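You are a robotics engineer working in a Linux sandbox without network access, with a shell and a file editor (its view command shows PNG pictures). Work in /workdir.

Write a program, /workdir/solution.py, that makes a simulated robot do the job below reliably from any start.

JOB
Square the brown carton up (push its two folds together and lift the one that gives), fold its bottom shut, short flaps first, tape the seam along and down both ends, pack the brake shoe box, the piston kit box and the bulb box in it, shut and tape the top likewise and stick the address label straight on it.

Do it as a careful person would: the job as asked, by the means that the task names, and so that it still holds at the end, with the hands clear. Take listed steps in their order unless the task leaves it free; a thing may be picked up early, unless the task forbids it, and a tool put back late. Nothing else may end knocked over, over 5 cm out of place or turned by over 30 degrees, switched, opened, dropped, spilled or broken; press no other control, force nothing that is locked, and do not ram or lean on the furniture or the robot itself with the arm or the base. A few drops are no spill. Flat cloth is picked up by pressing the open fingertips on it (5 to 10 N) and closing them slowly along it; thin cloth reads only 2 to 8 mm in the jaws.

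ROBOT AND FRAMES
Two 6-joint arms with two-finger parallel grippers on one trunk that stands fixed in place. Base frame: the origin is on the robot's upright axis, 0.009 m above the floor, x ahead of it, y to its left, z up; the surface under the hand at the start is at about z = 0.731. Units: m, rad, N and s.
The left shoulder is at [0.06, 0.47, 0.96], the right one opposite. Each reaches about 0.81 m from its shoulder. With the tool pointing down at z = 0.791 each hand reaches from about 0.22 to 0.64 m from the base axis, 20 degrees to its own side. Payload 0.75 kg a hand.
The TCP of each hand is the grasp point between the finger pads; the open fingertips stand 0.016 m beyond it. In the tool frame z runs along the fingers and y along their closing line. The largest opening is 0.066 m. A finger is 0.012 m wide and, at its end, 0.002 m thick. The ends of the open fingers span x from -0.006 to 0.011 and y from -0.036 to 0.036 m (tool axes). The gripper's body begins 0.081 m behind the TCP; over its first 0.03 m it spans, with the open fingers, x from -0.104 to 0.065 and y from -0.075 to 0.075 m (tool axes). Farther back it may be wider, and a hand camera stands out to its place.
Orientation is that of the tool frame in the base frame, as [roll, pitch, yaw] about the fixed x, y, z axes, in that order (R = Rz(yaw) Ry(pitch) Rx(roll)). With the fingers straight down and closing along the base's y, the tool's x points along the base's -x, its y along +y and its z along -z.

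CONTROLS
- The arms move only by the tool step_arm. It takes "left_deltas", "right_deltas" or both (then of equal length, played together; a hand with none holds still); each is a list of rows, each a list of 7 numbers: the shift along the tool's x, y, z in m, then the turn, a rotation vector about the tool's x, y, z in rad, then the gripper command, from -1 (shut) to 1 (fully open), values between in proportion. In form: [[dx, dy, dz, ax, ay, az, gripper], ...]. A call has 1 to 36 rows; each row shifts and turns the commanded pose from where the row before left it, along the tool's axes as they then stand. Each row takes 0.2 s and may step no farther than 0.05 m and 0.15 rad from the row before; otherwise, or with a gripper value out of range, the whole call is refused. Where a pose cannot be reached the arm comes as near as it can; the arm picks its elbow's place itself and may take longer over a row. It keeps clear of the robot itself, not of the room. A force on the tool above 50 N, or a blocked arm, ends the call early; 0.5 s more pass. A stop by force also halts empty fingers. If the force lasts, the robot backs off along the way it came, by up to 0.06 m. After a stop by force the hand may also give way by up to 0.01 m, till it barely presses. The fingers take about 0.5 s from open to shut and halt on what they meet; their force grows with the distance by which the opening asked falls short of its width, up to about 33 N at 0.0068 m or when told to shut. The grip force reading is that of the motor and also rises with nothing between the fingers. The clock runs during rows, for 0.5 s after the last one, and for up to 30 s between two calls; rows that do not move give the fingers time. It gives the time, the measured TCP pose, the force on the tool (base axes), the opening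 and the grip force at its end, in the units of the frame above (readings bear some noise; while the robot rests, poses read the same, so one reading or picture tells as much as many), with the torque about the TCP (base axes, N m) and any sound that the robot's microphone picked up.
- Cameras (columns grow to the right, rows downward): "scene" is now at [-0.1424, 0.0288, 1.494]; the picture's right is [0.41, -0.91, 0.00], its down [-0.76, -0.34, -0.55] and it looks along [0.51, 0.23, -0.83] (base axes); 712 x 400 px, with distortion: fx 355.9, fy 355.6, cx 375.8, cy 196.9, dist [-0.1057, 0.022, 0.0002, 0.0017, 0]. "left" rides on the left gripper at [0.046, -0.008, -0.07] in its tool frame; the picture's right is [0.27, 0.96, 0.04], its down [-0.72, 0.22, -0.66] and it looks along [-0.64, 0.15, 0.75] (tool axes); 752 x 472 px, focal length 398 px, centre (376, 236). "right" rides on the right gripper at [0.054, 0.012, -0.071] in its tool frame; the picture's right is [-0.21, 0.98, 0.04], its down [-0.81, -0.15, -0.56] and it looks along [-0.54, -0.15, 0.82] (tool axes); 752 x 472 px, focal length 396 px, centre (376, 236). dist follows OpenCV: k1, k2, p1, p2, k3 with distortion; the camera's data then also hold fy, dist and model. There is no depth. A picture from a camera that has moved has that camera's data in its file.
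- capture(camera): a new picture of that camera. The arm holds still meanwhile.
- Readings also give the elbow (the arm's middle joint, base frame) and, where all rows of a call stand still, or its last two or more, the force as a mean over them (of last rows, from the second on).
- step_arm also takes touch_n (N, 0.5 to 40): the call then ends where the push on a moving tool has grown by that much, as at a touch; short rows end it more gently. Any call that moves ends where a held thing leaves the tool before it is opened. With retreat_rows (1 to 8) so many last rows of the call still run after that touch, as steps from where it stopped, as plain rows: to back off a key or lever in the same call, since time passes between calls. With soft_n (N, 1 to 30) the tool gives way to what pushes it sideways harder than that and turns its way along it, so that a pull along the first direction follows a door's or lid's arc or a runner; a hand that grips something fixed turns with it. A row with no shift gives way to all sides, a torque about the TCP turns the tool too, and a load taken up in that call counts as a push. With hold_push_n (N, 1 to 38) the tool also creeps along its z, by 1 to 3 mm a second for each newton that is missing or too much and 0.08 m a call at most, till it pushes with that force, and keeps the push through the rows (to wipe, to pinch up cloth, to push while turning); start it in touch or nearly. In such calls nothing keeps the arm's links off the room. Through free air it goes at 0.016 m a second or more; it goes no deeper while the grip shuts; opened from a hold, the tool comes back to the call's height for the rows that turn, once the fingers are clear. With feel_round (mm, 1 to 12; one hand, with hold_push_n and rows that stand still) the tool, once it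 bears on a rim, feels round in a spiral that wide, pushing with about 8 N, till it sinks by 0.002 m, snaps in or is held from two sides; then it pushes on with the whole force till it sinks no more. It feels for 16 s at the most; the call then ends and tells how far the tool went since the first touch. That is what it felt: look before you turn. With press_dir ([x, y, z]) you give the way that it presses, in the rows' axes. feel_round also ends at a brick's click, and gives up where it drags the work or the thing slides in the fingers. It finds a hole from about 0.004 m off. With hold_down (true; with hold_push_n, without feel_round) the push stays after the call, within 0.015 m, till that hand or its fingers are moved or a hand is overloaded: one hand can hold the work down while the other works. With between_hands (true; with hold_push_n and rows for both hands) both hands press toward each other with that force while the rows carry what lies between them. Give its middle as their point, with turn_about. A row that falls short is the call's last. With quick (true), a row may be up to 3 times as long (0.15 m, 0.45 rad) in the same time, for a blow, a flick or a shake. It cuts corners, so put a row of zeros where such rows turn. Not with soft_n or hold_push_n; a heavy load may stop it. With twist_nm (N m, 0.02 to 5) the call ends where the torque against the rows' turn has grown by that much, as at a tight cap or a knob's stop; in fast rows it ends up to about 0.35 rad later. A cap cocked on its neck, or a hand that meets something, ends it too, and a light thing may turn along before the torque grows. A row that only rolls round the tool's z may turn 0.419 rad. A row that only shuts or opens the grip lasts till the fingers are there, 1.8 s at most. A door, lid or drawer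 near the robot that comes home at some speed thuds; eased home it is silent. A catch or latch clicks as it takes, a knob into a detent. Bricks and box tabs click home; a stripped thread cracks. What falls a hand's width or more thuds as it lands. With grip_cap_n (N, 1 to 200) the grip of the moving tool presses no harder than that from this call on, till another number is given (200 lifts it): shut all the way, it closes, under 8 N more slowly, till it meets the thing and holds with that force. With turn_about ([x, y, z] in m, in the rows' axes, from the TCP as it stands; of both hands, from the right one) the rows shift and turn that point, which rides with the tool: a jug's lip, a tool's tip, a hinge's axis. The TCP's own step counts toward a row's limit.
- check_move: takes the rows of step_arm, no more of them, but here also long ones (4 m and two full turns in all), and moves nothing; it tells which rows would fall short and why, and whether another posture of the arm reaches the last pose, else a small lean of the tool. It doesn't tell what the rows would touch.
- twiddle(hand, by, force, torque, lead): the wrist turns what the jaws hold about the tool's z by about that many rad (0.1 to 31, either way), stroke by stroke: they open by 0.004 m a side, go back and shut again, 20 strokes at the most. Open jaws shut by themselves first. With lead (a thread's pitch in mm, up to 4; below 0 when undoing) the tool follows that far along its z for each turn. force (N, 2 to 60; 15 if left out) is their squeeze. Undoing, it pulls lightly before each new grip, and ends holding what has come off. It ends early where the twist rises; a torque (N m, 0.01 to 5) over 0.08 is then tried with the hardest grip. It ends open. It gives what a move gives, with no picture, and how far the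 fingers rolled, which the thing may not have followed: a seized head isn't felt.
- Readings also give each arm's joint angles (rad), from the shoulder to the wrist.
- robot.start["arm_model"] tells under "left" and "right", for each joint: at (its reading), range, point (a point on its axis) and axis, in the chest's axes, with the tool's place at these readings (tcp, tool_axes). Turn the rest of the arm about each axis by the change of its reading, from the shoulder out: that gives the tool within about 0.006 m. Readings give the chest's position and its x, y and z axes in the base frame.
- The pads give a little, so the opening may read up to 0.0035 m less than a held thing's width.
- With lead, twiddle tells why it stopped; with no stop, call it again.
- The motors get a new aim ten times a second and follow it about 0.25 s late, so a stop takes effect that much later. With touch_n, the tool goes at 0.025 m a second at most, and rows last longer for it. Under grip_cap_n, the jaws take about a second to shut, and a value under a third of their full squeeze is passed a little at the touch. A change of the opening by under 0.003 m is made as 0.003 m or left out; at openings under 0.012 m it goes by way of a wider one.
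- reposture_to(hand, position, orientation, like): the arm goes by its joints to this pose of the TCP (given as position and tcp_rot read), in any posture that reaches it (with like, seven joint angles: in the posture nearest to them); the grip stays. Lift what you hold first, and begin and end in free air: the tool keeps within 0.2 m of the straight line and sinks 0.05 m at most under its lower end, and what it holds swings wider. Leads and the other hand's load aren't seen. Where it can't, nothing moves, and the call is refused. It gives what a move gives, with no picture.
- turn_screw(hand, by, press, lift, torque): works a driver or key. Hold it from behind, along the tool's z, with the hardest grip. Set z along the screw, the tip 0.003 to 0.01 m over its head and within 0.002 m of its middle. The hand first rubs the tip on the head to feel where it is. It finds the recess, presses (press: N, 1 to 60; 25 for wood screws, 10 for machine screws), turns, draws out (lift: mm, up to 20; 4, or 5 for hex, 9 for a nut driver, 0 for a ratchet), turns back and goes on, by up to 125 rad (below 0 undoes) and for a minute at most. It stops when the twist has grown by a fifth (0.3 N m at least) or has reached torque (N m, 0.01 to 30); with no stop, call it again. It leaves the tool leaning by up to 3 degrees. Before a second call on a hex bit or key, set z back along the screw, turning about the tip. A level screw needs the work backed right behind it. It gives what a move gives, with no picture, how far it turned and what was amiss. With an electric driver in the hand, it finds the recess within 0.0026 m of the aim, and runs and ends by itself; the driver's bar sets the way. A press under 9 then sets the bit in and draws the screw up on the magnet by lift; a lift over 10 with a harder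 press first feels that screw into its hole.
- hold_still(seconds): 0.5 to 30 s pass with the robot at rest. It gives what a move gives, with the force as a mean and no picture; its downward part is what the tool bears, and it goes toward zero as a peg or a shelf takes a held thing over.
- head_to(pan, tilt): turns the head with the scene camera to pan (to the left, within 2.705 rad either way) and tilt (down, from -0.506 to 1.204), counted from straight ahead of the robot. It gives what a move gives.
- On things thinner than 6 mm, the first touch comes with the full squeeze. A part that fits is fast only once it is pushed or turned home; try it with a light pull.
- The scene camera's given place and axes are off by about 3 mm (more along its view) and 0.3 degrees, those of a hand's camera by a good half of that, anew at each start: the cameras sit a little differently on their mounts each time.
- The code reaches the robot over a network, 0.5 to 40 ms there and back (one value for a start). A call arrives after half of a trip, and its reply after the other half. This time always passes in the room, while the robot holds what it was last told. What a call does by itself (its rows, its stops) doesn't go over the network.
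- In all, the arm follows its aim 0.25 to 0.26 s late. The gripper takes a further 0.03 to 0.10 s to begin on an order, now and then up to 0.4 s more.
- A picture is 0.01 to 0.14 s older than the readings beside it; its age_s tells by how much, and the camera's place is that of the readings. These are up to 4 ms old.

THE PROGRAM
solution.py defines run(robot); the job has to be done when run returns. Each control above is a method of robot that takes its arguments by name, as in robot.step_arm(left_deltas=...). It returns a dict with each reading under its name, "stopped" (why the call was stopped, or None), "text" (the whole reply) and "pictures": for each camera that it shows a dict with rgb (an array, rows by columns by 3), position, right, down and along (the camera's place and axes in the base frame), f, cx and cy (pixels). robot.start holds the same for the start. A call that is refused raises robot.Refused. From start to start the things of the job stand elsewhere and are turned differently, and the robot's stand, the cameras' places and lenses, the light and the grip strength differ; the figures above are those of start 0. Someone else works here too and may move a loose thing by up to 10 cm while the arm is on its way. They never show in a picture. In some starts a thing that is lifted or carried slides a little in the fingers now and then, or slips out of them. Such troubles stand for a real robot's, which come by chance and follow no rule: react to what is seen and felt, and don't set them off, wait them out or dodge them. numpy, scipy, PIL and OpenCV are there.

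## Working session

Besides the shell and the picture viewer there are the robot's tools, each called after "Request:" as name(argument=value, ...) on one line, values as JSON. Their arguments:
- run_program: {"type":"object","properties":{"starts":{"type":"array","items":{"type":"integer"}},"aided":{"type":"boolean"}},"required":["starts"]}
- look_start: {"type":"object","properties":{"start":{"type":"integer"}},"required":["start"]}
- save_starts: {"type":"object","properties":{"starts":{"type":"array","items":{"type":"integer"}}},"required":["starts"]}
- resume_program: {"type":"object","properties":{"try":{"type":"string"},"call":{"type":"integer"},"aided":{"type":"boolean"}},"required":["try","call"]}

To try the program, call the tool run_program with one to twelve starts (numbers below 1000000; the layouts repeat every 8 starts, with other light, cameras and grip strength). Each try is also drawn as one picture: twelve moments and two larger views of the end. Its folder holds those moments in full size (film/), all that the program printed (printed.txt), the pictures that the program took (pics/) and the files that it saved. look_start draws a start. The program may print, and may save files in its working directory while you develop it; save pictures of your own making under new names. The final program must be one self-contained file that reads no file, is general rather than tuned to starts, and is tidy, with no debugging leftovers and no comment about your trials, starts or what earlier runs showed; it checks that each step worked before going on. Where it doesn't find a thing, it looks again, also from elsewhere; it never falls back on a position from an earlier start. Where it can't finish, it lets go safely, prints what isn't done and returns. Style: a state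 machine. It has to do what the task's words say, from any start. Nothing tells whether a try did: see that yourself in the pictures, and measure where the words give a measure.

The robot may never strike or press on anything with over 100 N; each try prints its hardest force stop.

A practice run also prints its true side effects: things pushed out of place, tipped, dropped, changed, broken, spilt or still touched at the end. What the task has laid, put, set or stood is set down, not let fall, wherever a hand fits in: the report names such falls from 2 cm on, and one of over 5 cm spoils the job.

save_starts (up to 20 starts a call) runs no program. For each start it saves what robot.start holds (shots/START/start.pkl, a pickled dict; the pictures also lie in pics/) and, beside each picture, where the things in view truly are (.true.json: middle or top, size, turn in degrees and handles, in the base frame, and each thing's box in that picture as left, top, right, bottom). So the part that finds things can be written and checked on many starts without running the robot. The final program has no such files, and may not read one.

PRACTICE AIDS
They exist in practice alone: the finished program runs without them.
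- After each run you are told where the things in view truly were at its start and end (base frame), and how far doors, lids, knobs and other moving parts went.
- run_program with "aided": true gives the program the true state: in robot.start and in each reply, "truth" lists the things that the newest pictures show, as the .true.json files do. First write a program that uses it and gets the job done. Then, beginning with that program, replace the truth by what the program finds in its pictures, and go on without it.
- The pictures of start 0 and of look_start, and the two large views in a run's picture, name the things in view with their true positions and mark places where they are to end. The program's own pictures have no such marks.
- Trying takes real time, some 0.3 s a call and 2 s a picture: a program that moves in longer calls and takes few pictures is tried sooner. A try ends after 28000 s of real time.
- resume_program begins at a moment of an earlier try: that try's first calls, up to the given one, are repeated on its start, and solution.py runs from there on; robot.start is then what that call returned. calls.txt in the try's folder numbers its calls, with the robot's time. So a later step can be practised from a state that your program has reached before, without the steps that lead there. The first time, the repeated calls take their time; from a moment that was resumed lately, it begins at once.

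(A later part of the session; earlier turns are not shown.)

```bash
cd /workdir && cat p/a_geom.py
```

```text
"""Erects, packs, tapes and labels a carton with two arms. Units: m, rad, N; names ending in _deg hold degrees."""
from collections import Counter
from dataclasses import dataclass, replace

import cv2
import numpy as np
from scipy.ndimage import gaussian_filter1d, map_coordinates, maximum_filter1d
from scipy.spatial.transform import Rotation

# ---------------------------------------------------------------- geometry

rad, deg, sin, cos, norm = np.radians, np.degrees, np.sin, np.cos, np.linalg.norm
X, Y, Z = np.eye(3)


def vec(*values):
    return np.array(values, float)


def unit(v):
    return v / norm(v)


def turn(axis, angle):
    x, y, z = axis
    k = np.array([[0, -z, y], [z, 0, -x], [-y, x, 0]])
    return np.eye(3) + sin(angle) * k + (1 - cos(angle)) * k @ k


def from_rotvec(v):
    angle = norm(v)
    return turn(v / angle, angle) if angle > 1e-12 else np.eye(3)


def to_rotvec(R):
    return Rotation.from_matrix(R).as_rotvec()


def wrap(angle, period=2 * np.pi):
    return (angle + period / 2) % period - period / 2


def heading(v):
    return np.arctan2(v[1], v[0])


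def level(angle):
    return vec(cos(angle), sin(angle), 0)


def axes(z, x):
    """Tool axes with the fingers along z and the camera on the side of x."""
    z = unit(z)
    x = unit(x - z * (x @ z))
    return np.column_stack([x, np.cross(z, x), z])


def dipped(direction, dip_deg):
    """A level direction, tipped downward."""
    return direction * cos(rad(dip_deg)) - Z * sin(rad(dip_deg))


def mix(a, b, s):
    return [x + (y - x) * s for x, y in zip(a, b)]


@dataclass
class Pose:
    """A frame in the base frame; for a hand, gap is the opening of its jaws (None leaves them)."""
    p: np.ndarray
    R: np.ndarray
    gap: float = None

    def at(self, x, y, z):
        return self.p + self.R @ vec(x, y, z)

    def __matmul__(self, local):
        return replace(local, p=self.at(*local.p), R=self.R @ local.R)

    def inverse(self):
        return Pose(-self.R.T @ self.p, self.R.T)

    def moved(self, shift):
        return replace(self, p=self.p + shift)

    def back(self, distance):
        return self.moved(-self.R[:, 2] * distance)

    def toward(self, other, s):
        return Pose(self.p + (other.p - self.p) * s, self.R @ from_rotvec(to_rotvec(self.R.T @ other.R) * s), other.gap)


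def nudge(change, pivot=np.zeros(3)):
    """A shift by change[:3] and a turn about a pivot by change[3:]."""
    R = from_rotvec(change[3:])
    return Pose(change[:3] + pivot - R @ pivot, R)


def fingertips(point, R, gap=None, x=0.004, y=0.0):
    """The hand pose that puts the spot (x, y) of the fingers' end plane on a point."""
    return Pose(point - R @ vec(x, y, 0.016), R, gap)


class Trouble(Exception):
    """A step did not work."""


def require(condition, trouble):
    if not condition:
        raise Trouble(trouble)


# ---------------------------------------------------------------- arms

HANDS = ('left', 'right')
SIDE = {'left': -1.0, 'right': 1.0}
SHOULDER = {'left': vec(0.06, 0.47, 0.96), 'right': vec(0.06, -0.47, 0.96)}
UPPER_ARM, FOREARM, HAND, ELBOW_CRANK = 0.30586, 0.3, 0.19974, 0.196
JOINT_LOW = vec(-3.054, -1.815, 0.035, -3.054, -1.8326, -3.054)
JOINT_HIGH = vec(3.054, 1.2217, 3.1067, 3.054, 2.199, 3.054)
JOINT_FRICTION = vec(0.0023, 0.0155, 0.0078, 0.0017, 0.0035, 0.0038)
JOINT_SAG = vec(0, 0.047, 0.021, 0.1, 0.12, 0)
JOINT_STIFFNESS = vec(160, 280, 330, 40, 160, 20)
WIDE = 0.066


def forward(hand, q):
    s = SIDE[hand]
    base = turn(Z, s * q[0])
    forearm = base @ turn(Y, q[1] + q[2])
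    R = forearm @ turn(Z, s * q[3]) @ turn(Y, q[4]) @ turn(Z, s * q[5])
    upper = base @ vec(sin(q[1] + ELBOW_CRANK), 0, cos(q[1] + ELBOW_CRANK))
    return Pose(SHOULDER[hand] + upper * UPPER_ARM + forearm[:, 2] * FOREARM + R[:, 2] * HAND, R)


def joint_torques(hand, q, lever, force):
    """The torques that exert a force at a point given in the tool's axes."""
    point = forward(hand, q).at(*lever)
    return np.array([force @ (forward(hand, q + step).at(*lever) - point) for step in np.eye(6) * 1e-5]) / 1e-5


def spare_reach(hand, pose):
    return UPPER_ARM + FOREARM - norm(pose.at(0, 0, -HAND) - SHOULDER[hand])


def postures(hand, pose):
    """The two sets of joint angles that reach a pose: wrist bent one way or the other."""
    require(spare_reach(hand, pose) > 0, f'the {hand} hand cannot reach that far')
    s, wrist = SIDE[hand], pose.at(0, 0, -HAND) - SHOULDER[hand]
    bend = np.arccos((wrist @ wrist - UPPER_ARM ** 2 - FOREARM ** 2) / (2 * UPPER_ARM * FOREARM))
    lift = np.arctan2(norm(wrist[:2]), wrist[2]) - np.arctan2(FOREARM * sin(bend), UPPER_ARM + FOREARM * cos(bend))
    M = (turn(Z, heading(wrist)) @ turn(Y, lift + bend)).T @ pose.R
    arm = [s * heading(wrist), lift - ELBOW_CRANK, bend + ELBOW_CRANK]
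    a, b, c = s * heading(M[:, 2]), np.arccos(np.clip(M[2, 2], -1, 1)), s * np.arctan2(M[2, 1], -M[2, 0])
    return vec(*arm, a, b, c), vec(*arm, wrap(a + np.pi), -b, wrap(c + np.pi))


def joint_room(q):
    return np.min(np.minimum(q - JOINT_LOW, JOINT_HIGH - q))


def joint_path(hand, q, poses):
    path = []
    for pose in poses:
        q = min(postures(hand, pose), key=lambda option: np.abs(option - q).sum())
        path.append(q)


def best_posture(hand, poses):
    """Joint angles at the first pose from which the others are followed farthest from the joints' ends."""
    poses = poses[:1] + [a.toward(b, s / 6) for a, b in zip(poses, poses[1:]) for s in range(1, 7)]

    def merit(q):
        return min(joint_room(np.unwrap(joint_path(hand, q, poses), axis=0)), 0.5) - 0.05 * abs(q[3])
    return max(postures(hand, poses[0]), key=merit)


class Arms:
    """Moves both arms, allowing for friction, sag, the offsets of the joints' readings and how each arm sits on the trunk."""

    def __init__(self, robot):
        self.robot = robot
        self.reply = robot.start
        self.offset, self.lead = ({hand: np.zeros(6) for hand in HANDS} for _ in range(2))
        self.seat = {hand: nudge(np.zeros(6)) for hand in HANDS}
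        self.aim = {hand: self.joints(hand) for hand in HANDS}
        self.sent = {hand: forward(hand, self.reading(hand)) for hand in HANDS}
        self.gap = {hand: WIDE for hand in HANDS}
        self.heard = ''

    def reading(self, hand):
        return np.delete(self.reply[hand + '_joint angles'], 2)

    def joints(self, hand):
        return self.reading(hand) + self.offset[hand]

    def pose(self, hand):
        return self.seat[hand] @ forward(hand, self.joints(hand))

    def goal(self, hand):
        return self.seat[hand] @ forward(hand, self.aim[hand])

    def path(self, hand, poses):
        return joint_path(hand, self.aim[hand], [self.seat[hand].inverse() @ pose for pose in poses])

    def solids(self, hand):
        return [solid(self.seat[hand], 0, 1, part) for part in arm_solids(hand, self.joints(hand), self.width(hand))]

    def lag(self, hand):
        """How far the hand stays behind its goal, as when it presses on something."""
        return self.goal(hand).p - self.pose(hand).p

    def width(self, hand):
        return self.reply[hand + '_gripper_width']

    def pressing(self, hand, pose, force, point=None):
        """The goal at which the soft arm, stopped at that pose, presses with that force at a point."""
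        q = self.path(hand, [pose])[0]
        lever = vec(0.004, 0, 0.016) if point is None else pose.R.T @ (point - pose.p)
        return replace(self.seat[hand] @ forward(hand, q + joint_torques(hand, q, lever, force) / JOINT_STIFFNESS), gap=pose.gap)

    def command(self, hand):
        """The joint readings to ask for so that the arm comes to rest on its aim."""
        sag = JOINT_SAG * joint_torques(hand, self.aim[hand], (0, 0, -0.14), Z)
        return np.clip(self.aim[hand] - self.offset[hand] + self.lead[hand] + sag, JOINT_LOW + 0.02, JOINT_HIGH - 0.02)

    def reposture(self, hand, q):
        """Goes to joint angles by the robot's own planner, which also sets the commanded pose outright."""
        self.aim[hand], self.lead[hand] = q, np.zeros(6)
        asked = self.command(hand)
        pose = self.sent[hand] = forward(hand, asked)
        self.reply = self.robot.reposture_to(hand=hand, position=pose.p.tolist(), like=np.insert(asked, 2, 0).tolist(),
                                             orientation=Rotation.from_matrix(pose.R).as_euler('xyz').tolist())

    def take_up(self, hand):
        """Takes up the command where the arm stands."""
        try:
            self.reposture(hand, self.joints(hand))
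        except self.robot.Refused:
            self.sent[hand] = forward(hand, self.reading(hand))

    def follow(self, paths, gaps=None, **options):
        """Plays joint paths of equal length."""
        rows = {hand: [] for hand in paths}
        for i in range(min(map(len, paths.values()))):
            goals, pieces = {}, 1
            for hand, path in paths.items():
                pull = self.lead[hand] + (path[i] - self.aim[hand]) * JOINT_FRICTION / 0.001
                self.lead[hand], self.aim[hand] = np.clip(pull, -JOINT_FRICTION, JOINT_FRICTION), path[i]
                if gaps and gaps[hand][i] is not None:
                    self.gap[hand] = gaps[hand][i]
                a, b = self.sent[hand], forward(hand, self.command(hand))
                pieces = max(pieces, 1 + int(max(norm(b.p - a.p) / 0.045, norm(to_rotvec(a.R.T @ b.R)) / 0.14)))
                goals[hand] = b
            for hand, goal in goals.items():
                for left in range(pieces, 0, -1):
                    a, b = self.sent[hand], self.sent[hand].toward(goal, 1 / left)
                    row = [*a.R.T @ (b.p - a.p), *to_rotvec(a.R.T @ b.R), min(1, 2 * self.gap[hand] / WIDE - 1)]
                    rows[hand].append([float(value) for value in row])
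                    self.sent[hand] = b
        count = min(map(len, rows.values()))
        for part in np.array_split(np.arange(count), -(-count // 36)):
            deltas = {hand + '_deltas': [rows[hand][i] for i in part] for hand in rows}
            self.reply = self.robot.step_arm(**deltas, **options)
            self.heard += ''.join(line for line in self.reply['text'].split('\n') if line.startswith('heard'))
            stopped = self.reply['stopped']
            if stopped or 'out of reach' in self.reply['text']:
                for hand in rows:
                    self.take_up(hand)
                require(not stopped, stopped)
                return

    def swing(self, **targets):
        """Moves through free air by the joints. A target is joint angles, a pose, or a list of the poses to come."""
        ends, count = {}, 1
        for hand, target in targets.items():
            target = [target] if isinstance(target, Pose) else target
            if isinstance(target, list):
                self.gap[hand] = self.gap[hand] if target[0].gap is None else target[0].gap
                target = best_posture(hand, [self.seat[hand].inverse() @ pose for pose in target])
            start = self.aim[hand]
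            if start[4] * target[4] < 0:
                before, after = sorted(np.clip((vec(-0.2, 0.2) - start[4]) / (target[4] - start[4]), 0, 1))
                self.swing(**{hand: start + (target - start) * before})
                self.reposture(hand, start + (target - start) * after)
            change = np.abs(target - self.aim[hand]) / vec(0.07, 0.08, 0.1, 0.13, 0.13, 0.13)
            ends[hand], count = target, max(count, 1 + int(change.max()))
        shares = [*np.arange(1, count + 1) / (count + 0.3), 1, 1]
        self.follow({hand: [self.aim[hand] + (end - self.aim[hand]) * s for s in shares] for hand, end in ends.items()})

    def sweep(self, poses_at, count, rest=1, **options):
        """Follows poses_at(s), a pose for each moving hand, as s goes from 0 to 1."""
        steps = [poses_at(min(1, i / count)) for i in range(1, count + rest + 1)]
        poses = {hand: [step[hand] for step in steps] for hand in steps[0]}
        self.follow({hand: self.path(hand, poses[hand]) for hand in poses},
                    {hand: [pose.gap for pose in poses[hand]] for hand in poses}, **options)

    def line(self, step=0.02, left=None, right=None, **options):
        ends = {hand: (self.goal(hand), pose) for hand, pose in zip(HANDS, (left, right)) if pose}
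        count = 1 + int(max(max(norm(b.p - a.p) / step, norm(to_rotvec(a.R.T @ b.R)) / 0.08) for a, b in ends.values()))
        self.sweep(lambda s: {hand: a.toward(b, s) for hand, (a, b) in ends.items()}, count, **options)

    def jaws(self, hand, gap, force=200):
        self.follow({hand: [self.aim[hand]] * 4}, {hand: [gap] * 4}, grip_cap_n=force)
        return self.width(hand)

    def withdraw(self, hand, back, clear):
        """Draws a hand back along its fingers and up toward a clear height, as far as it reaches."""
        start = self.pose(hand).back(back)
        for share in (0, 0.5, 1):
            pose = start.moved(Z * share * max(0, clear - start.p[2]))
            if room(hand, pose, []) > 0:
                self.line(0.012, **{hand: pose})
```

```bash
cd /workdir && cat p/b_things.py
```

```text
# ---------------------------------------------------------------- the things, as sets of convex solids

LENGTH, WIDTH, HEIGHT, CARD, FLAP = 0.22, 0.15, 0.101, 0.004, 0.0755
NEAR, RIGHT, FAR, LEFT = range(4)
LYING, STANDING, UPRIGHT = WIDTH / 2 + CARD, HEIGHT / 2 + FLAP, (HEIGHT + CARD) / 2

GUN_GRIP = Pose(vec(-0.044, -0.017, 0.009), np.diag([1.0, -1, -1]))
GUN_ROLLER, ROLLER_RADIUS, GUN_THICKNESS, GUN_WEIGHT = vec(0.141, -0.05, 0), 0.0125, 0.058, 3.5

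LABEL_LENGTH, LABEL_WIDTH, FEEDER_HEIGHT = 0.114, 0.076, 0.0755

BROWN, ORANGE, WHITE = vec(1, 0, -1), vec(0.5, -0.2, -0.3), vec(0.1, 0.1, 0.1)
BLUE, RED, YELLOW = vec(-0.6, 0, 0.6), vec(0.6, -0.9, 0.3), vec(0, 0.6, -0.6)
BOXES = {'brake shoe box': (BLUE, vec(0.115, 0.055, 0.042)), 'piston kit box': (RED, vec(0.075, 0.055, 0.045)),
         'bulb box': (YELLOW, vec(0.075, 0.038, 0.038))}

CUBE = np.array([(x, y, z) for x in (-0.5, 0.5) for y in (-0.5, 0.5) for z in (-0.5, 0.5)])
HANDLE = np.vstack([CUBE * (vec(0.1205, 0.0148, 0.026) + axis * 0.007) for axis in (X, Y, Z)])
DECK = vec(-0.13, 0, 0.54) + CUBE * (0.6, 1.2, 0.6)
DRUM = np.array([level(angle) / 2 + Z * z for angle in np.arange(24) * np.pi / 12 for z in (-0.5, 0.5)])
FINGER = np.array([(x, y, z) for z, xs, thickness in ((16, (-4, 11), 2), (-30, (-17, 24), 20), (-52, (-25, 30), 24), (-79, (-17, 24), 24))
                   for x in xs for y in (0, thickness)]) / 1000
MOTOR = np.array([(x, y, z) for x, z in ((-100, -98), (-117, -126), (-74, -146), (-38, -140), (-38, -120)) for y in (-25, 25)]) / 1000


def solid(frame, middle, size, form=CUBE):
    return frame.p + (middle + form * size) @ frame.R.T


def hand_solids(pose, gap):
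    fingers = [solid(pose, Y * side * gap / 2, (1, side, 1), FINGER) for side in (-1, 1)]
    return fingers + [solid(pose, (0.004, 0, -0.092), (0.041, 0.15, 0.025)), solid(pose, (0.045, 0, -0.084), (0.041, 0.042, 0.022)),
                      solid(pose, 0, 1, MOTOR), solid(pose, (-0.005, 0, -0.165), (0.066, 0.06, 0.14))]


def arm_solids(hand, q, gap):
    base = turn(Z, SIDE[hand] * q[0])
    upper = Pose(SHOULDER[hand], base @ turn(Y, q[1] + ELBOW_CRANK))
    lower = Pose(upper.at(0, 0, UPPER_ARM), base @ turn(Y, q[1] + q[2]))
    return hand_solids(forward(hand, q), gap) + [solid(link, Z * 0.14, (0.07, 0.08, 0.36)) for link in (lower, upper)]


def distance(points, block):
    """How near the points come to a solid made from CUBE; below zero if one is inside."""
    edges = block[[4, 2, 1]] - block[0]
    lengths = norm(edges, axis=1)
    beyond = np.abs((points - block.mean(0)) @ edges.T) / lengths - lengths / 2
    return np.min(norm(np.maximum(beyond, 0), axis=1) + np.minimum(beyond.max(1), 0))


def room(hand, pose, blocks):
    """The least of a hand pose's margins: to the end of its reach, to its joints' ends and to the blocks."""
    reach = spare_reach(hand, pose) - 0.008
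    if reach <= 0:
        return reach
    points = np.vstack([(part[:, None] + part[::2]).reshape(-1, 3) / 2 for part in hand_solids(pose, pose.gap or 0)] + hand_solids(pose, pose.gap or 0))
    return min(reach, max(map(joint_room, postures(hand, pose))) / 6, *(distance(points, block) for block in (DECK, *blocks)))


def roomiest(hand, poses, blocks, enough=0.008):
    """The first of the poses that has enough room, or else the one with the most."""
    return max(poses, key=lambda pose: min(room(hand, pose, blocks), enough))


@dataclass
class Thing:
    p: np.ndarray
    R: np.ndarray
    shape: np.ndarray = 0.0
    name: str = ''
    at = Pose.at
    surround, print_size, likeness = 13, 0, 0.55
    spread = (0.02, 0.02, 0, 0.2)

    def varied(self, change):
        """The thing shifted by change[:3], turned by change[3] and reshaped by the rest."""
        return replace(self, p=self.p + change[:3], R=turn(Z, change[3]) @ self.R, shape=self.shape + change[4:] if len(change) > 4 else self.shape)

    def blocks(self):
        """The room that the hands keep out of."""
        return self.solids()


@dataclass
class Carton(Thing):
    """p is the tube's middle; R has x along the long walls and z toward the end that is worked on.

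    shape holds the angle between the walls, those of the four flaps at that end and that of the other end's flaps."""
    name: str = 'carton'
    colour = BROWN
    spread = (0.02, 0.02, 0, 0.2, 0.1, 0.15, 0.15, 0.15, 0.15, 0.02)

    def wall(self, side):
        """The middle of a wall, with x along it and y inward."""
        along = (X, level(self.shape[0]), -X, -level(self.shape[0]))
        R = self.R @ turn(Z, heading(along[side]))
        return Pose(self.p + self.R @ along[side - 1] * (WIDTH, LENGTH)[side % 2] / 2 - R[:, 1] * CARD / 2, R)

    def flap(self, side, angle, end=1):
        """The middle of a flap's crease, with z along the flap as it stands at that angle."""
        wall = self.wall(side)
        return Pose(wall.at(0, 0, end * (HEIGHT / 2 - CARD * (side % 2))), wall.R @ turn(X, -end * angle))

    def varied(self, change):
        """As the angle between the walls changes, the near wall stays where it is."""
        moved, reshaped = super().varied(change[:4]), super().varied(change)
        return replace(reshaped, p=reshaped.p + moved.wall(NEAR).p - reshaped.wall(NEAR).p)

    def flap_deg(self, side):
        return deg(self.shape[1 + side])

    def folded(self, *flaps_deg):
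        return replace(self, shape=vec(self.shape[0], *rad(flaps_deg), self.shape[5]))

    def lid(self):
        """The middle of the seam once the flaps are shut."""
        return Pose(self.at(0, 0, (HEIGHT + CARD) / 2), self.R)

    def solids(self):
        panels = []
        for side, length in enumerate((LENGTH, WIDTH) * 2):
            panels.append(solid(self.wall(side), 0, (length, CARD, HEIGHT - 2 * CARD * (side % 2))))
            for end, angle in ((1, self.shape[1 + side]), (-1, self.shape[5])):
                panels.append(solid(self.flap(side, angle, end), Z * end * FLAP / 2, (length - 0.0063, CARD, FLAP)))
        return panels

    def blocks(self):
        corners = (np.vstack(self.solids()) - self.p) @ self.R
        return [solid(self, (corners.max(0) + corners.min(0)) / 2, np.ptp(corners, axis=0))]


class Box(Thing):
    """p is the middle of its foot; shape is its size over the usual one."""
    surround, print_size = 61, 0.025
    spread = (0.01, 0.01, 0, 0.2, 0.04)

    @property
    def colour(self):
        return BOXES[self.name][0]

    @property
    def size(self):
        return BOXES[self.name][1] * self.shape

    def solids(self):
        return [solid(self, Z * self.size[2] / 2, self.size)]


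@dataclass
class Gun(Thing):
    """Lies on its side, with x from the handle toward the roller."""
    name: str = 'tape gun'
    colour = ORANGE

    def solids(self):
        return [solid(self, (-0.088, -0.017, 0), 1, HANDLE), solid(self, (0.036, 0.0105, 0.001), (0.107, 0.107, 0.048), DRUM)]

    def blocks(self):
        parts = (-0.088, -0.017, 0.13, 0.022), (0.036, 0.01, 0.106, 0.07), (0.036, 0.01, 0.07, 0.106), (0.11, -0.03, 0.085, 0.065)
        return [solid(self, (x, y, 0), (length, width, GUN_THICKNESS)) for x, y, length, width in parts]


class HeldGun(Gun):
    """Can slide and swivel between the jaws."""
    spread = (0.008, 0.001, 0.008, 0.01, 0.2, 0.01)

    def varied(self, change):
        frame = Pose(self.p, self.R) @ nudge(change, GUN_GRIP.p)
        return replace(self, p=frame.p, R=frame.R)

    def solids(self):
        handle, roll = super().solids()
        return [handle, roll[DRUM[:, 0] < -0.2]]


@dataclass
class Label(Thing):
    """x runs along it, away from the end that hangs over the feeder."""
    name: str = 'label'
    colour, surround, print_size = WHITE, 61, 0.008

    def solids(self):
        return [solid(self, 0, (LABEL_LENGTH, LABEL_WIDTH, 0))]

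    def blocks(self):
        return [solid(self, (0.0265, 0, -FEEDER_HEIGHT / 2), (0.118, 0.12, FEEDER_HEIGHT)), solid(self, 0, (LABEL_LENGTH, LABEL_WIDTH, 0.004))]
```

```bash
cd /workdir && cat p/c_eyes.py
```

```text
# ---------------------------------------------------------------- eyes

CAMERAS = ('left', 'right', 'scene')
OFFSET_SPREAD = vec(0.008, 0.007, 0.005, 0.04, 0.04, 0.04)
SEAT_SPREAD = vec(0.004, 0.004, 0.001, 0.006, 0.006, 0.001)
MOUNT_SPREAD = np.outer([0.5, 0.5, 1.3], [0.002, 0.002, 0.004, 0.004, 0.004, 0.004])


class View:
    """A picture and the place that it was taken from."""

    def __init__(self, name, picture, arms, mount_error):
        self.name = name
        self.rgb = cv2.GaussianBlur(np.asarray(picture['rgb'], np.float32), (0, 0), 0.6)
        self.lens = np.array([[picture['f'], 0, picture['cx'] - 0.5], [0, picture.get('fy', picture['f']), picture['cy'] - 0.5], [0, 0, 1]])
        self.distortion = vec(*picture.get('dist', [0] * 5))
        self.given = Pose(vec(*picture['position']), np.column_stack([picture[axis] for axis in ('right', 'down', 'along')]))
        self.reading = arms.reading(name) if name in HANDS else None
        self.place(arms, mount_error)
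        self.blind = np.zeros(self.rgb.shape[:2], np.uint8)
        for hand in HANDS:
            self.ignore(arms.solids(hand)[:2 if hand == name else None], 17 if name in HANDS else 5)

    def place(self, arms, mount_error):
        name, self.camera = self.name, self.given @ nudge(mount_error)
        if name in HANDS:
            self.camera = arms.seat[name] @ forward(name, self.reading + arms.offset[name]) @ forward(name, self.reading).inverse() @ self.camera

    def project(self, points):
        x, y, z = ((points - self.camera.p) @ self.camera.R).T
        x, y = x / np.maximum(z, 0.002), y / np.maximum(z, 0.002)
        k1, k2, p1, p2, k3 = self.distortion
        r = np.minimum(x * x + y * y, 2.0)
        gain = 1 + r * (k1 + r * (k2 + r * k3)) + 2 * (p1 * y + p2 * x)
        return np.stack([x * gain + p2 * r, y * gain + p1 * r], -1) * self.lens.diagonal()[:2] + self.lens[:2, 2]

    def on_level(self, pixel, z):
        flat = cv2.undistortPoints(vec(*pixel).reshape(1, 1, 2), self.lens, self.distortion).ravel()
        ray = self.camera.R @ vec(*flat, 1)
        return self.camera.p + ray * (z - self.camera.p[2]) / ray[2]

    def cover(self, solids):
        mask = np.zeros_like(self.blind)
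        for corners in solids:
            if np.max((corners - self.camera.p) @ self.camera.R[:, 2]) > 0:
                cv2.fillConvexPoly(mask, cv2.convexHull(np.int32(self.project(corners).clip(-2e4, 2e4).round())), 1)
        return mask

    def ignore(self, solids, margin=5):
        self.blind |= cv2.dilate(self.cover(solids), np.ones((margin, margin)))

    def tint(self, thing):
        """How much of a thing's colour each pixel has, measured against the light around it, with its print filled in."""
        tint = np.float32(self.rgb @ thing.colour) / (cv2.blur(self.rgb.sum(2), (thing.surround, thing.surround)) + 30)
        span = 1 + 2 * int(thing.print_size * self.lens[0, 0] / norm(thing.p - self.camera.p) / 2)
        return cv2.morphologyEx(tint, cv2.MORPH_CLOSE, cv2.getStructuringElement(cv2.MORPH_ELLIPSE, (span, span)))

    def outline(self, solids):
        """Spots on the solids' outline, as weights of their corners, with the outward normals in the picture."""
        corners = np.vstack(solids)
        weights, normals, hulls = [np.zeros((0, len(corners)))], [np.zeros((0, 2))], []
        for own in np.split(np.eye(len(corners)), np.cumsum([len(part) for part in solids])[:-1]):
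            if np.min((own @ corners - self.camera.p) @ self.camera.R[:, 2]) < 0.01:
                continue
            own = own[cv2.convexHull(np.float32(self.project(own @ corners)), returnPoints=False).ravel()]
            pixels, sides = self.project(own @ corners), []
            for a, b, start, step in zip(own, np.roll(own, -1, 0), pixels, np.roll(pixels, -1, 0) - pixels):
                normal, count = vec(step[1], -step[0]) / (norm(step) + 1e-9), min(30, round(norm(step) / 3))
                sides.append([*normal, normal @ start])
                weights.append(a + np.outer(np.arange(0.5, count) / max(count, 1), b - a))
                normals.append(np.tile(normal, (count, 1)))
            hulls.append(np.array(sides))
        weights, normals = np.vstack(weights), np.vstack(normals)
        pixels = self.project(weights @ corners)
        free = sample(self.blind, pixels, order=0, cval=1) == 0
        for sides in hulls:
            for out in (0.4, 2.5):
                free &= np.max((pixels + normals * out) @ sides[:, :2].T - sides[:, 2], axis=1) > 0
        return weights[free], normals[free]

    def edges(self, thing, reach):
        """Pairs spots on a thing's outline with the pixels within reach at which its colour ends."""
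        solids = thing.solids()
        weights, normals = self.outline(solids)
        pixels, steps = self.project(weights @ np.vstack(solids)), np.arange(-reach - 3, reach + 3.1, 0.5)
        lines = pixels[:, None] + normals[:, None] * steps[:, None]
        drop = -gaussian_filter1d(sample(self.tint(thing), lines, order=1, mode='nearest'), 2, order=1, mode='nearest')
        hidden = maximum_filter1d(sample(self.blind, lines, order=0, cval=1), 9) > 0
        peak = (drop >= maximum_filter1d(drop, 3)) & (drop > 0.005) & ~hidden & (np.abs(steps) <= reach)
        merit = peak * (np.minimum(drop, 0.016) + 0.2 * drop) * (1 - 0.4 * (steps / reach) ** 2)
        rows = np.flatnonzero(peak.any(1))
        best = merit[rows].argmax(1)
        before, top, after = (drop[rows, best + i] for i in (-1, 0, 1))
        out = steps[best] + 0.25 * (before - after) / (before - 2 * top + after - 1e-9)
        return Edges(self, weights[rows], normals[rows], pixels[rows] + normals[rows] * out[:, None], len(pixels))


@dataclass
class Edges:
    view: View
    weights: np.ndarray
    normals: np.ndarray
    pixels: np.ndarray
    sought: int

    def misfit(self, corners):
        return np.sum((self.view.project(self.weights @ corners) - self.pixels) * self.normals, axis=1)


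def sample(image, pixels, **options):
    return map_coordinates(image, [pixels[..., 1], pixels[..., 0]], **options)


def solve(misfit, x, scale):
    """Figures of unit spread that leave the least misfit, where strays well beyond scale count for little."""
    start = misfit(x)
    slope = np.column_stack([misfit(x + step) - start for step in np.eye(len(x)) * 1e-3]) * 1e3
    step = np.zeros(len(x))
    for _ in range(12):
        weighted = slope.T / (scale ** 2 + (start + slope @ step) ** 2)
        step = -np.linalg.solve(weighted @ slope + np.eye(len(x)), weighted @ start + x)
    return x + step


def search(view, thing, turns_deg, radius):
    """The thing moved to where, within a radius, its shape stands out best in its colour."""
    seen = np.float32(1 - view.blind)
    tint = np.clip(view.tint(thing), 0, 0.16) * seen
    zone = cv2.erode(view.cover([solid(Pose(thing.p, np.eye(3)), 0, (2 * radius, 2 * radius, 0), DRUM)]), None)
    best, found = -np.inf, thing
    for angle in rad(turns_deg):
        turned = thing.varied(vec(0, 0, 0, angle))
        inside = view.cover(turned.solids())
        whole = cv2.dilate(inside, np.ones((11, 11)))
        x, y, width, height = cv2.boundingRect(whole)
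        if not width:
            continue
        means = []
        for part, unseen in ((inside, 0), (whole - inside, 0.08)):
            kernel = np.float32(part[y:y + height, x:x + width]) / part.sum()
            total, share = (cv2.filter2D(image, -1, kernel, borderType=cv2.BORDER_CONSTANT) for image in (tint, seen))
            means.append((total + unseen * 0.2 * (1 - share)) / (0.2 + 0.8 * share))
        contrast = np.where(zone, means[0] - means[1], -np.inf)
        row, column = np.unravel_index(contrast.argmax(), contrast.shape)
        if contrast[row, column] > best:
            shift = vec(column - x - width // 2, row - y - height // 2)
            best, found = contrast[row, column], replace(turned, p=view.on_level(view.project(thing.p) + shift, thing.p[2]))
    return found


def refine(view, thing, *more_views):
    """Fits a thing's outline to pictures, and gives the share of the outline that is found there."""
    basis = np.diag(thing.spread)[np.nonzero(thing.spread)]
    x = np.zeros(len(basis))

    def misfit(values):
        corners = np.vstack(thing.varied(values @ basis).solids())
        return np.concatenate([edges.misfit(corners) for edges in found])

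    for close, distant in ((20, 8), (14, 6), (8, 4), (4, 2.5), (2.5, 2.5)):
        found = [each.edges(thing.varied(x @ basis), close if each.name in HANDS else distant) for each in (view, *more_views)]
        x = solve(misfit, x, (close if view.name in HANDS else distant) / 4)
    return thing.varied(x @ basis), np.sum(np.abs(misfit(x)) < 1.25) / max(20, sum(edges.sought for edges in found))


def locate(view, thing, turn_deg, radius):
    """Seeks a thing within a radius and so many degrees of where it is thought to be."""
    thing = search(view, thing, range(-turn_deg, turn_deg + 1, 15), radius)
    return refine(view, search(view, thing, range(-9, 10, 3), 0.04))


def table_edge(view, middle):
    """A frame on the table's front edge with x inward: the line across which the top's colour ends."""
    def colours(points):
        pixels = view.project(points.reshape(-1, 3))
        return np.stack([sample(plane, pixels, order=1) for plane in view.rgb.transpose(2, 0, 1)], -1), sample(view.blind, pixels, order=0) == 0

    rgb, seen = colours(middle + np.mgrid[-0.05:0.1:0.01, -0.35:0.35:0.01, 0:1].T)
    top = np.median(rgb[seen], axis=0)
    strip = np.mgrid[-0.0225:0.025:0.005, -0.35:0.3:0.02, 0:1].T.reshape(-1, 3)

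    def contrast(frame):
        rgb, seen = colours(solid(frame, 0, 1, strip))
        return np.sum(np.sign(strip[:, 0]) * seen * (np.exp(-(norm(rgb / top - 1, axis=1) / 0.4) ** 2) - 0.5))
    return max((Pose(middle - X * away, turn(Z, angle)) for away in np.arange(0.06, 0.24, 0.005) for angle in rad(range(-30, 31, 2))), key=contrast)


def tape_runs(view, start, end, across):
    """Whether a line is taped all along: the tape is much less blue than the card beside it."""
    points = np.linspace(start, end, 2 + int(norm(end - start) / 0.006))[:, None] + np.linspace(-0.05, 0.05, 21)[:, None] * across
    pixels = view.project(points.reshape(-1, 3))
    red, blue = (sample(view.rgb[..., plane], pixels, order=1).reshape(-1, 21) for plane in (0, 2))
    paleness = blue / (red + 1)
    share = np.median(paleness[:, 8:13], axis=1) / np.median(paleness[:, np.r_[:3, -3:0]])
    log('  tape', I_(share * 100))  #D
    return np.all(share < 0.85)


class Eyes:
    def __init__(self, robot, arms):
        self.robot, self.arms = robot, arms
        self.mount_error = {camera: np.zeros(6) for camera in CAMERAS}

    def view(self, camera='scene'):
        self.arms.reply = {**self.arms.reply, **self.robot.capture(camera=camera)}
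        return View(camera, self.arms.reply['pictures'][camera], self.arms, self.mount_error[camera])

    def face(self, point=None, attempt=0):
        """Turns the head to a point, or straight ahead."""
        self.arms.reply = self.robot.head_to(pan=0.0 if point is None else float(heading(point)), tilt=(0.95, 0.85, 1.05)[attempt % 3])

    def find_carton(self, view):
        carton = Carton(vec(0.42, -0.08, 0.745), np.column_stack([-Y, Z, -X]), rad([2, 0, 0, 0, 0, 0]))
        found, share = locate(view, carton, 45, 0.3)
        return found.varied(vec(0, 0, 0, 0, *carton.shape - found.shape))

    def follow(self, thing, camera='scene', masks=()):
        """The thing as it stands now; if it is not where it was, it is sought around there, also with the head turned."""
        for attempt in range(3 if camera == 'scene' else 1):
            if attempt:
                self.face(thing.p, attempt)
            view = self.view(camera)
            view.ignore(masks, 3)
            found, share = refine(view, thing)
            if share < 0.85:
                found, share = max((found, share), locate(view, thing, 30 + 75 * attempt, 0.14 + 0.08 * attempt), key=lambda fit: fit[1])
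            seen(thing, found, share)  #D
            if attempt:
                self.face()
            if share > thing.likeness:
                return found
        raise Trouble(f'the {thing.name} is not to be seen as it should stand')

    def confirm(self, thing, camera='scene'):
        """Makes sure, just before a touch, that nobody has moved the thing."""
        found, share = refine(self.view(camera), thing)
        seen(thing, found, share, 'confirm')  #D
        require(share > 0.7 * thing.likeness and norm(found.p - thing.p) < 0.008, f'the {thing.name} has moved')

    def find_rest(self, view, carton):
        """The table's front edge, the gun, the label and the boxes; each is masked once it is found."""
        middle, things = vec(*carton.p[:2], carton.wall(NEAR).p[2] - CARD / 2), []
        view.ignore(carton.solids())
        for thing, turn_deg in ((Gun(middle + vec(0.03, -0.35, GUN_THICKNESS / 2), np.eye(3)), 180),
                                *[(Box(middle + vec(0.05, 0.3, 0), np.eye(3), 1.0, name), 90) for name in BOXES],
                                (Label(middle + vec(0.2, 0.33, FEEDER_HEIGHT), np.eye(3)), 75)):
            thing, share = locate(view, thing, turn_deg, 0.28)
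            log(thing.name, round(share, 2))  #D
            view.ignore(thing.blocks(), 3)
            things.append(thing)
        return table_edge(view, middle), things[0], things[-1], things[1:-1]

    def calibrate(self, views, carton):
        """Finds the errors of the arms and cameras and the flat carton's place that explain all the views."""
        arms, found = self.arms, []
        asked = {hand: arms.aim[hand] - arms.offset[hand] for hand in HANDS}
        spread = np.r_[OFFSET_SPREAD, OFFSET_SPREAD, SEAT_SPREAD, SEAT_SPREAD, MOUNT_SPREAD.ravel(), 0.02, 0.02, 0.015, 0.05]

        def assume(values):
            errors = (values * spread)[:-4].reshape(-1, 6)
            arms.offset, self.mount_error = dict(zip(HANDS, errors)), dict(zip(CAMERAS, errors[4:]))
            arms.seat = {hand: nudge(error, SHOULDER[hand]) for hand, error in zip(HANDS, errors[2:])}
            for view in views:
                view.place(arms, self.mount_error[view.name])
            return carton.varied((values * spread)[-4:])

        def misfits(values):
            corners = np.vstack(assume(values).solids())
            return [edges.misfit(corners) for edges in found]

        x = np.zeros(len(spread))
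        for reach in (50, 30, 16, 8, 4, 2):
            moved = assume(x)
            found = [view.edges(moved, reach if view.name in HANDS else min(reach, 8)) for view in views]
            x = solve(lambda values: np.concatenate(misfits(values)), x, reach / 3)
        shares = [np.sum(np.abs(misfit) < 1.5) / max(20, edges.sought) for misfit, edges in zip(misfits(x), found)]
        arms.aim = {hand: asked[hand] + arms.offset[hand] for hand in HANDS}
        return assume(x), shares
```

```bash
cd /workdir && sed -n 1,330p p/d_job.py
```

```text
# ---------------------------------------------------------------- the job

PARK = {hand: Pose(vec(0.33, -0.35 * SIDE[hand], 1.12), axes(-Z, -X)) for hand in HANDS}
VIEWPOINTS = ((0, 55, 0, 0.36), (-35, 55, 10, 0.3), (-30, 65, 80, 0.3), (0, 75, 130, 0.3), (20, 60, 60, 0.22), (35, 55, -10, 0.3),
              (30, 65, -80, 0.3), (0, 75, -130, 0.3), (-20, 60, -60, 0.22))
WORK_PLACE = ((0.385, 0.03), (-0.085, 0.045), (rad(-63), 0.05))
REST_PLACE = ((0.38, 0.05), (-0.08, 0.08), (rad(-75), 0.2))
PACK_PLACE = ((0.35, 0.05), (-0.04, 0.06), (rad(-90), 0.17))
FOLD_SPANS = ((0, 0.053), (0.01, 0.036), (-0.01, 0.036), (0.018, 0.02), (-0.018, 0.02))
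SQUEEZE, BOX_BITE = 0.01, 0.02
STEPS = ('square the carton up', 'shut and tape the bottom', 'pack the boxes', 'shut and tape the top', 'stick the label on')
STEP_BACK = {'fold_near': 'fold_far', 'hold_flaps': 'fold_far', 'take_gun': 'fold_far', 'tape': 'fold_far', 'put_gun': 'check_tape',
             'check_tape': 'fold_far', 'check_square': 'square'}


def clamp(middle, yaw, roll_deg, dips_deg, clearance, gap=0.043):
    """Both hands' fingertips on the end walls; they hold only while the dips stay under about 16 degrees."""
    along = level(yaw)
    up, poses = turn(along, rad(roll_deg)) @ Z, {}
    for hand, dip in zip(HANDS, rad(dips_deg)):
        inward = -SIDE[hand] * along
        spot = middle - inward * (LENGTH / 2 + CARD + clearance + 0.006 * abs(sin(dip)))
        poses[hand] = fingertips(spot, axes(inward * cos(dip) - up * sin(dip), -up), gap)
    return poses


def pinch(carton, hand, side, angle_deg, gap=None):
    """The hand at its own end of a long flap that stands at that angle."""
    flap = carton.flap(side, rad(angle_deg))
    inward = -SIDE[hand] * carton.R[:, 0]
    R = axes(inward * cos(rad(22)) - flap.R[:, 2] * sin(rad(22)), -flap.R[:, 2])
    return fingertips(flap.at(0, 0, 0.048) - inward * (LENGTH / 2 - 0.022), R, gap)


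def gun_grip(gun, gap=None):
    """The right hand on the handle, a little askew if the wrist could not turn far enough otherwise."""
    grip = Pose(gun.p, gun.R) @ GUN_GRIP
    return roomiest('right', [Pose(grip.p, turn(Z, skew) @ grip.R, gap) for skew in rad([0, 4, -4, 8, -8])], [])


def gun_at(lid, along, height, lean_deg):
    """The gun's pose for a place of the roller; the handle leans by lean_deg the way the gun travels."""
    u, lean = lid.R[:, 0], rad(lean_deg)
    R = np.column_stack([u * sin(lean) - Z * cos(lean), u * cos(lean) + Z * sin(lean), -lid.R[:, 1]])
    return Pose(lid.at(along, 0, height) - R @ GUN_ROLLER, R)


def steady(lid, up):
    """The left hand on the lid's far corner, out of the gun's way."""
    away = lid.R @ level(rad(112))
    return fingertips(lid.at(-0.092, 0.058, up), axes(dipped(-away, 55), np.cross(Z, away)), 0)


def viewing(hand, target, aside_deg, dip_deg, roll_deg, away):
    """The hand pose from which its camera sees a target above the fingers."""
    sight = dipped(level(heading(target - SHOULDER[hand]) + SIDE[hand] * rad(aside_deg)), dip_deg)
    R = turn(sight, SIDE[hand] * rad(roll_deg)) @ axes(sight, -Z) @ turn(Y, rad(28))
    return Pose(target - sight * away - R @ vec(0.05, 0, -0.07), R, WIDE)


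def box_grip(box, way, lean_deg, from_end=0.036, dip_deg=65, bite=BOX_BITE):
    """The left hand across a box, dipped along it one way or the other and leaning toward the robot."""
    (length, width, height), along = box.size, box.R[:, 0] * way * -np.sign(box.R[1, 0])
    lean = rad(lean_deg) * np.sign(np.cross(Z, along) @ (box.p - SHOULDER['left']))
    jut = (bite + width / 2 * abs(sin(lean))) * np.tan(lean)
    top = Pose(box.p + along * (length / 2 - from_end) + Z * height, turn(along, lean))
    gap = width * cos(lean) + abs(jut) + 0.016
    return top @ fingertips(-Z * bite - np.cross(Z, along) * jut / 2, axes(dipped(along, dip_deg), -along), gap, x=0)


def box_slot(carton, slot, size, height):
    """The left hand with a box at a height over its place: slots 1 and -1 are at the carton's ends, 0 between them."""
    w = carton.R[:, 1]
    lean, aside = mix((rad(12), 0), (rad(18) * slot, 0.059 * slot), np.interp(height, [0.06, 0.18], [1, 0]))
    spot = carton.at(aside, 0.026, 1.5 * CARD - HEIGHT / 2 + height + size[2] - BOX_BITE + abs(sin(lean)) * size[1] / 2)
    return fingertips(spot, turn(w, -lean) @ axes(dipped(w, 65), -w), x=0)


class Job:
    """A state machine: each state is a method that does one step, checks it and names the next state."""

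    def __init__(self, robot):
        self.arms = Arms(robot)
        self.eyes = Eyes(robot, self.arms)
        self.state = 'survey'
        self.upright = False
        self.table = self.carton = self.gun = self.label = self.hold = None
        self.boxes = []
        self.failed, self.troubles, self.to_do = None, Counter(), list(STEPS)

    def run(self):
        while self.state != 'done':
            checkpoint(self)  #D
            try:
                self.state = getattr(self, self.state)()
            except (Trouble, self.arms.robot.Refused) as trouble:
                print(f'{self.state}: {trouble}')
                note(f'TROUBLE {trouble}')  #D
                self.troubles[self.state] += 1
                self.failed = self.failed if self.state == 'recover' else self.state
                self.state = 'recover' if self.troubles['recover'] < 4 else 'give_up'
        checkpoint(self)  #D

    def recover(self):
        """Frees and parks the hands, and goes back far enough to try the failed step again."""
        arms = self.arms
        clear = PARK['left'].p[2] - 0.08
        has_gun = self.hold is not None and arms.width('right') > 0.015
        if self.failed in ('fold_far', 'fold_near'):
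            arms.jaws('left', 0.03)
        arms.withdraw('right', *((0, clear + 0.15) if has_gun else (0.04, clear)))
        arms.swing(right=arms.aim['right'] * (0.3, 1, 1, 1, 1, 1))
        arms.withdraw('left', 0.04, clear)
        if has_gun:
            self.put_gun()
        self.hold = None
        arms.swing(**PARK)
        return STEP_BACK.get(self.failed, self.failed) if self.troubles[self.failed] < 4 else 'give_up'

    def give_up(self):
        print('Not done: ' + '; '.join(self.to_do))
        return 'done'

    def look(self):
        self.carton = self.eyes.follow(self.carton)
        return self.carton

    def inspect(self, hand, thing, away=0.24):
        """Looks at a thing closely with a hand's camera."""
        poses = [viewing(hand, thing.p, 0, dip_deg, 0, away) for dip_deg in (70, 60, 50, 40, 33)]
        self.arms.swing(**{hand: roomiest(hand, poses, self.blocks() + self.carton.blocks(), 0.02)})
        return self.eyes.follow(thing, hand)

    def blocks(self, but=None):
        return [block for thing in (self.gun, self.label, *self.boxes) if thing is not but for block in thing.blocks()]

    def survey(self):
        arms, eyes = self.arms, self.eyes
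        eyes.face(attempt=self.troubles['survey'])
        for hand in HANDS:
            arms.take_up(hand)
        arms.swing(**PARK)
        views = [eyes.view()]
        carton = eyes.find_carton(views[0])
        for hand in HANDS:
            for viewpoint in VIEWPOINTS:
                pose = viewing(hand, carton.at(SIDE[hand] * 0.06, 0, 0), *viewpoint)
                if spare_reach(hand, pose) > 0.02 and joint_room(best_posture(hand, [pose])) > 0.1:
                    arms.swing(**{hand: pose})
                    views.append(eyes.view(hand))
            arms.swing(**{hand: PARK[hand]})
        views.append(eyes.view())
        self.carton, shares = eyes.calibrate(views, carton)
        log('shares', I_(np.array(shares) * 100))  #D
        require(min(shares[0], shares[-1], np.median(shares)) > 0.55, 'the pictures of the flat carton do not agree')
        self.table, self.gun, self.label, self.boxes = eyes.find_rest(views[-1], self.carton)
        eyes.face()
        return 'square'

    def square(self):
        """Pushes the folds together, lifts the right one and takes it well past upright, since the card springs back."""
        arms, carton, blocks = self.arms, self.look(), self.blocks()
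        u, foot = carton.R[:, 0], carton.wall(NEAR).at(0, -CARD / 2, 0)

        def at_fold(hand, along, height, tilt_deg, aside, gap):
            outward = SIDE[hand] * u
            spot = foot + outward * LENGTH / 2 + u * along + np.cross(Z, u) * aside + Z * height
            return fingertips(spot, axes(dipped(-outward, 90 - tilt_deg), outward), gap, x=-0.004)

        spans = {hand: max(FOLD_SPANS, key=lambda span: min(0.003, room(hand, at_fold(hand, along, 0.008, 22, *span), blocks)))
                 for hand, along in zip(HANDS, (-0.005, WIDTH + 0.005))}

        def left(angle_deg, slide, off=0.0, up=0.0):
            along, height = np.interp(angle_deg, [24, 78], [-0.005, slide]), np.interp(angle_deg, [14, 24, 50, 100], [0.003, 0.011, 0.018, 0.022])
            return at_fold('left', along - off, height + up, np.interp(angle_deg, [18, 40, 65, 102], [18, 30, 37, 57]), *spans['left'])

        def right(angle_deg, slide, off=0.0, up=0.0):
            along, height = WIDTH * level(rad(angle_deg))[:2] + 0.002 * level(rad(angle_deg / 2))[:2]
            along += np.interp(angle_deg, [24, 78], [-0.008, slide])
            tilt_deg = np.interp(angle_deg, [60, 90, 105, 135], [25, 10, 0, -12]) - np.interp(off, [0, 0.011], [0, 5])
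            return at_fold('right', along + off, CARD + height + up, tilt_deg, *spans['right'])

        slide = max(np.arange(0.06, 0.151, 0.01), key=lambda slide: min(0.005, room('left', left(102, slide, 0.012), blocks), room('right', right(135, slide), [])))
        log(spans, slide)  #D

        def opened(angle_deg, share=1.0, hands=HANDS, behind=0.0):
            angle = rad(angle_deg)
            push = share * np.interp(angle_deg, [12, 24, 50], [20, 10, 7])
            force = -u * (push * cos(angle) + 1.5 * sin(angle)) - Z * push * sin(angle)
            poses = {'left': (left(angle_deg, slide), -u * (force @ u)), 'right': (right(angle_deg, slide - behind), force)}
            return {hand: arms.pressing(hand, *poses[hand]) for hand in hands}

        arms.swing(left=[left(0, 0, 0, 0.08), left(102, slide)], right=right(2.7, 0, 0.011, 0.07))
        self.eyes.confirm(carton)
        arms.line(0.01, left(0, 0), right(2.7, 0, 0.011), rest=2)
        up = 0
        for off in (0.007, 0.003, -0.002):
            up += 0.7 * (right(2.7, 0).p - arms.pose('right').p)[2]
            arms.line(0.005, right=right(2.7, 0, off, up))
        arms.sweep(lambda s: opened(2.7, s), 10)
        arms.sweep(lambda s: opened(2.7 + 12.3 * s), 7)
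        note('up')  #D
        arms.sweep(lambda s: opened(15 + 65 * s), 30)
        note('80')  #D
        behind = (left(80, slide).p - arms.pose('left').p) @ u
        arms.sweep(lambda s: opened(80 + 22 * s, behind=behind * s), 12)
        note('102', 'scene', behind)  #D
        arms.line(0.004, left(102, slide, 0.012))
        note('off')  #D
        arms.line(0.01, left(102, slide, 0.03, 0.06))
        arms.line(0.025, left(40, slide, 0.17, 0.2))
        note('gone')  #D
        arms.sweep(lambda s: opened(102 + 34 * s, hands=['right'], behind=behind), 16)
        note('136')  #D
        arms.sweep(lambda s: {'right': right(136 - 30 * s, slide - behind, 0, 0.035 * s)}, 14, rest=4)
        arms.line(0.025, right=right(60, slide, 0, 0.12))
        arms.swing(**PARK)
        self.carton = carton.varied(vec(*u * slide, 0, rad(81), 0, 0, 0, 0, 0))
        return 'check_square'

    def check_square(self):
        require(self.look().shape[0] > rad(68), 'the carton has sprung back')
        self.to_do.pop(0)
        return 'stand'

    def stand(self):
        self.carry(WORK_PLACE, (0, 13, 13, 0.033), (-90, -8, -13, 0.012), self.work_needs)
        return 'true_up'

    def true_up(self):
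        """Squeezes the ends square, as the short flaps jam in a tube that is a few degrees out."""
        arms, carton = self.arms, self.look()

        def hands(clearance, up=0.0):
            return clamp(carton.at(0, 0, 0.01 + up), heading(carton.R[:, 0]), 0, (10, 10), clearance, WIDE)

        arms.swing(**hands(0.04, 0.1))
        arms.line(**hands(0.015))
        arms.line(0.003, **hands(0))
        arms.line(0.003, **{hand: arms.pressing(hand, pose, -SIDE[hand] * carton.R[:, 0] * 8) for hand, pose in hands(0).items()}, rest=3)
        note('true')  #D
        arms.line(0.003, **hands(0))
        arms.line(0.005, **hands(0.02))
        arms.line(**hands(0.04, 0.1))
        arms.swing(**PARK)
        self.carton = replace(carton, shape=vec(np.pi / 2, *carton.shape[1:]))
        return 'fold_short'

    def work_needs(self, carton):
        turning = clamp(carton.at(0, 0.03, 0), heading(carton.R[:, 0]), 60, (12, 12), 0.01)
        taping = {'right': gun_at(carton.lid(), -0.125, -0.05, 59) @ GUN_GRIP}
        return [('left', steady(carton.lid(), 0.03)), *(taping if self.upright else turning).items()]

    def free_place(self, carton, place, needs):
        """The carton set down as near to a place as leaves room for it and for the hands' poses that needs() lists."""
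        blocks = self.blocks()
        wish, play = np.array(place).T
        foot = np.min(np.vstack(carton.solids())[:, 2])
        carton = carton.varied(vec(*wish[:2] - carton.p[:2], self.table.p[2] - foot, wish[2] - heading(carton.R[:, 0])))

        def merit(change):
            moved = carton.varied(change)
            hull, = moved.blocks()
            margins = [min(distance(hull, block), distance(block, hull)) for block in blocks]
            margins.append((moved.p - self.table.p) @ self.table.R[:, 0] - 0.025)
            margins += [room(hand, pose, blocks) for hand, pose in needs(moved)]
            return -np.sum(np.minimum(np.array(margins) - 0.02, 0) ** 2) - 0.02 * norm(change * (1, 1, 1, 0.15)) ** 2

        steps = np.linspace(-1, 1, 7)
        return carton.varied(max((np.insert(play * (x, y, yaw), 2, 0) for x in steps for y in steps for yaw in steps[::3]), key=merit))

    def carry(self, place, first, last, needs=lambda carton: []):
        """Takes the carton between both hands and sets it down near a place, rolled as the hands roll.

        first and last hold the hands' roll, their two dips and the grip's height over the carton's middle."""
        arms, carton = self.arms, self.look()
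        quarter = turn(carton.R[:, 0], rad(last[0] - first[0]))
        lever = Z * first[3] + quarter[2] * last[3]
        corners = np.vstack(carton.solids()) - carton.p - lever
        goal = self.free_place(replace(carton, R=quarter @ carton.R), place, lambda moved: [
            *needs(moved), *clamp(moved.at(*carton.R.T @ lever), heading(moved.R[:, 0]), last[0], last[1:3], 0.01).items()])

        def hands(s, clearance, lift=0.0):
            middle, yaw, roll, *dips = mix(*[(end.at(*carton.R.T @ lever), heading(end.R[:, 0]), *grip[:3])
                                             for end, grip in ((carton, first), (goal, last))], s)
            middle[2] = self.table.p[2] + lift - np.min(corners @ turn(carton.R[:, 0], rad(roll - first[0]))[2])
            return clamp(middle, yaw, roll, dips, clearance)

        arms.swing(**{hand: [hands(0, 0.04, 0.1)[hand], hands(0.5, 0)[hand], hands(1, 0)[hand]] for hand in HANDS})
        self.eyes.confirm(carton)
        arms.line(**hands(0, 0.012))
        arms.line(0.004, **hands(0, -SQUEEZE))
        arms.line(0.006, **hands(0, -SQUEEZE, 0.028))
        note('lifted')  #D
        arms.sweep(lambda s: hands(s, -SQUEEZE, 0.028), 24)
        note('moved')  #D
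        arms.line(0.005, **hands(1, -SQUEEZE, 0.002))
        arms.line(0.005, **hands(1, 0.015, 0.002))
        arms.line(**hands(1, 0.03, 0.14))
        arms.swing(**PARK)
        self.carton = goal

    def fold_short(self):
        arms, carton = self.arms, self.look()
        u, w = carton.R[:, 0], carton.R[:, 1]
        wrist_bent = level(heading(carton.wall(LEFT).p - SHOULDER['left']) + rad(5))

        def push(angle_deg, off=0.0, up=0.0):
            dip_deg, poses = np.interp(angle_deg, [0, 50, 90, 145], [8, 45, 62, 80]), {}
            for hand, side, inward in (('left', LEFT, wrist_bent), ('right', RIGHT, -u)):
                flap, R = carton.flap(side, rad(angle_deg)), turn(u, rad(9)) @ axes(dipped(inward, dip_deg), -w)
                pose = fingertips(flap.at(0, -CARD / 2 - off, 0.045) + w * 0.012 + Z * up, R, 0)
                poses[hand] = arms.pressing(hand, pose, flap.R[:, 1] * (0 if off else 3))
            return poses

        arms.swing(**{hand: [push(0, 0.05, 0.02)[hand], push(90)[hand], push(140)[hand]] for hand in HANDS})
        arms.line(**push(0, 0.01))
        arms.line(0.004, **push(0))
        most = 130 if self.upright else 142
        for a, b in ((0, 35), (35, 65), (65, 100), (100, most)):
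            arms.sweep(lambda s: push(a + (b - a) * s), 11)
            note(b)  #D
        arms.sweep(lambda s: push(most - (most - 65) * s, 0.01 * s), 12)
        arms.line(**push(45, 0.03, 0.08))
        arms.swing(**PARK)
        self.carton = carton.folded(0, 68, 0, 68)
        return 'fold_far'

    def fold_far(self):
        arms, carton = self.arms, self.look()
```

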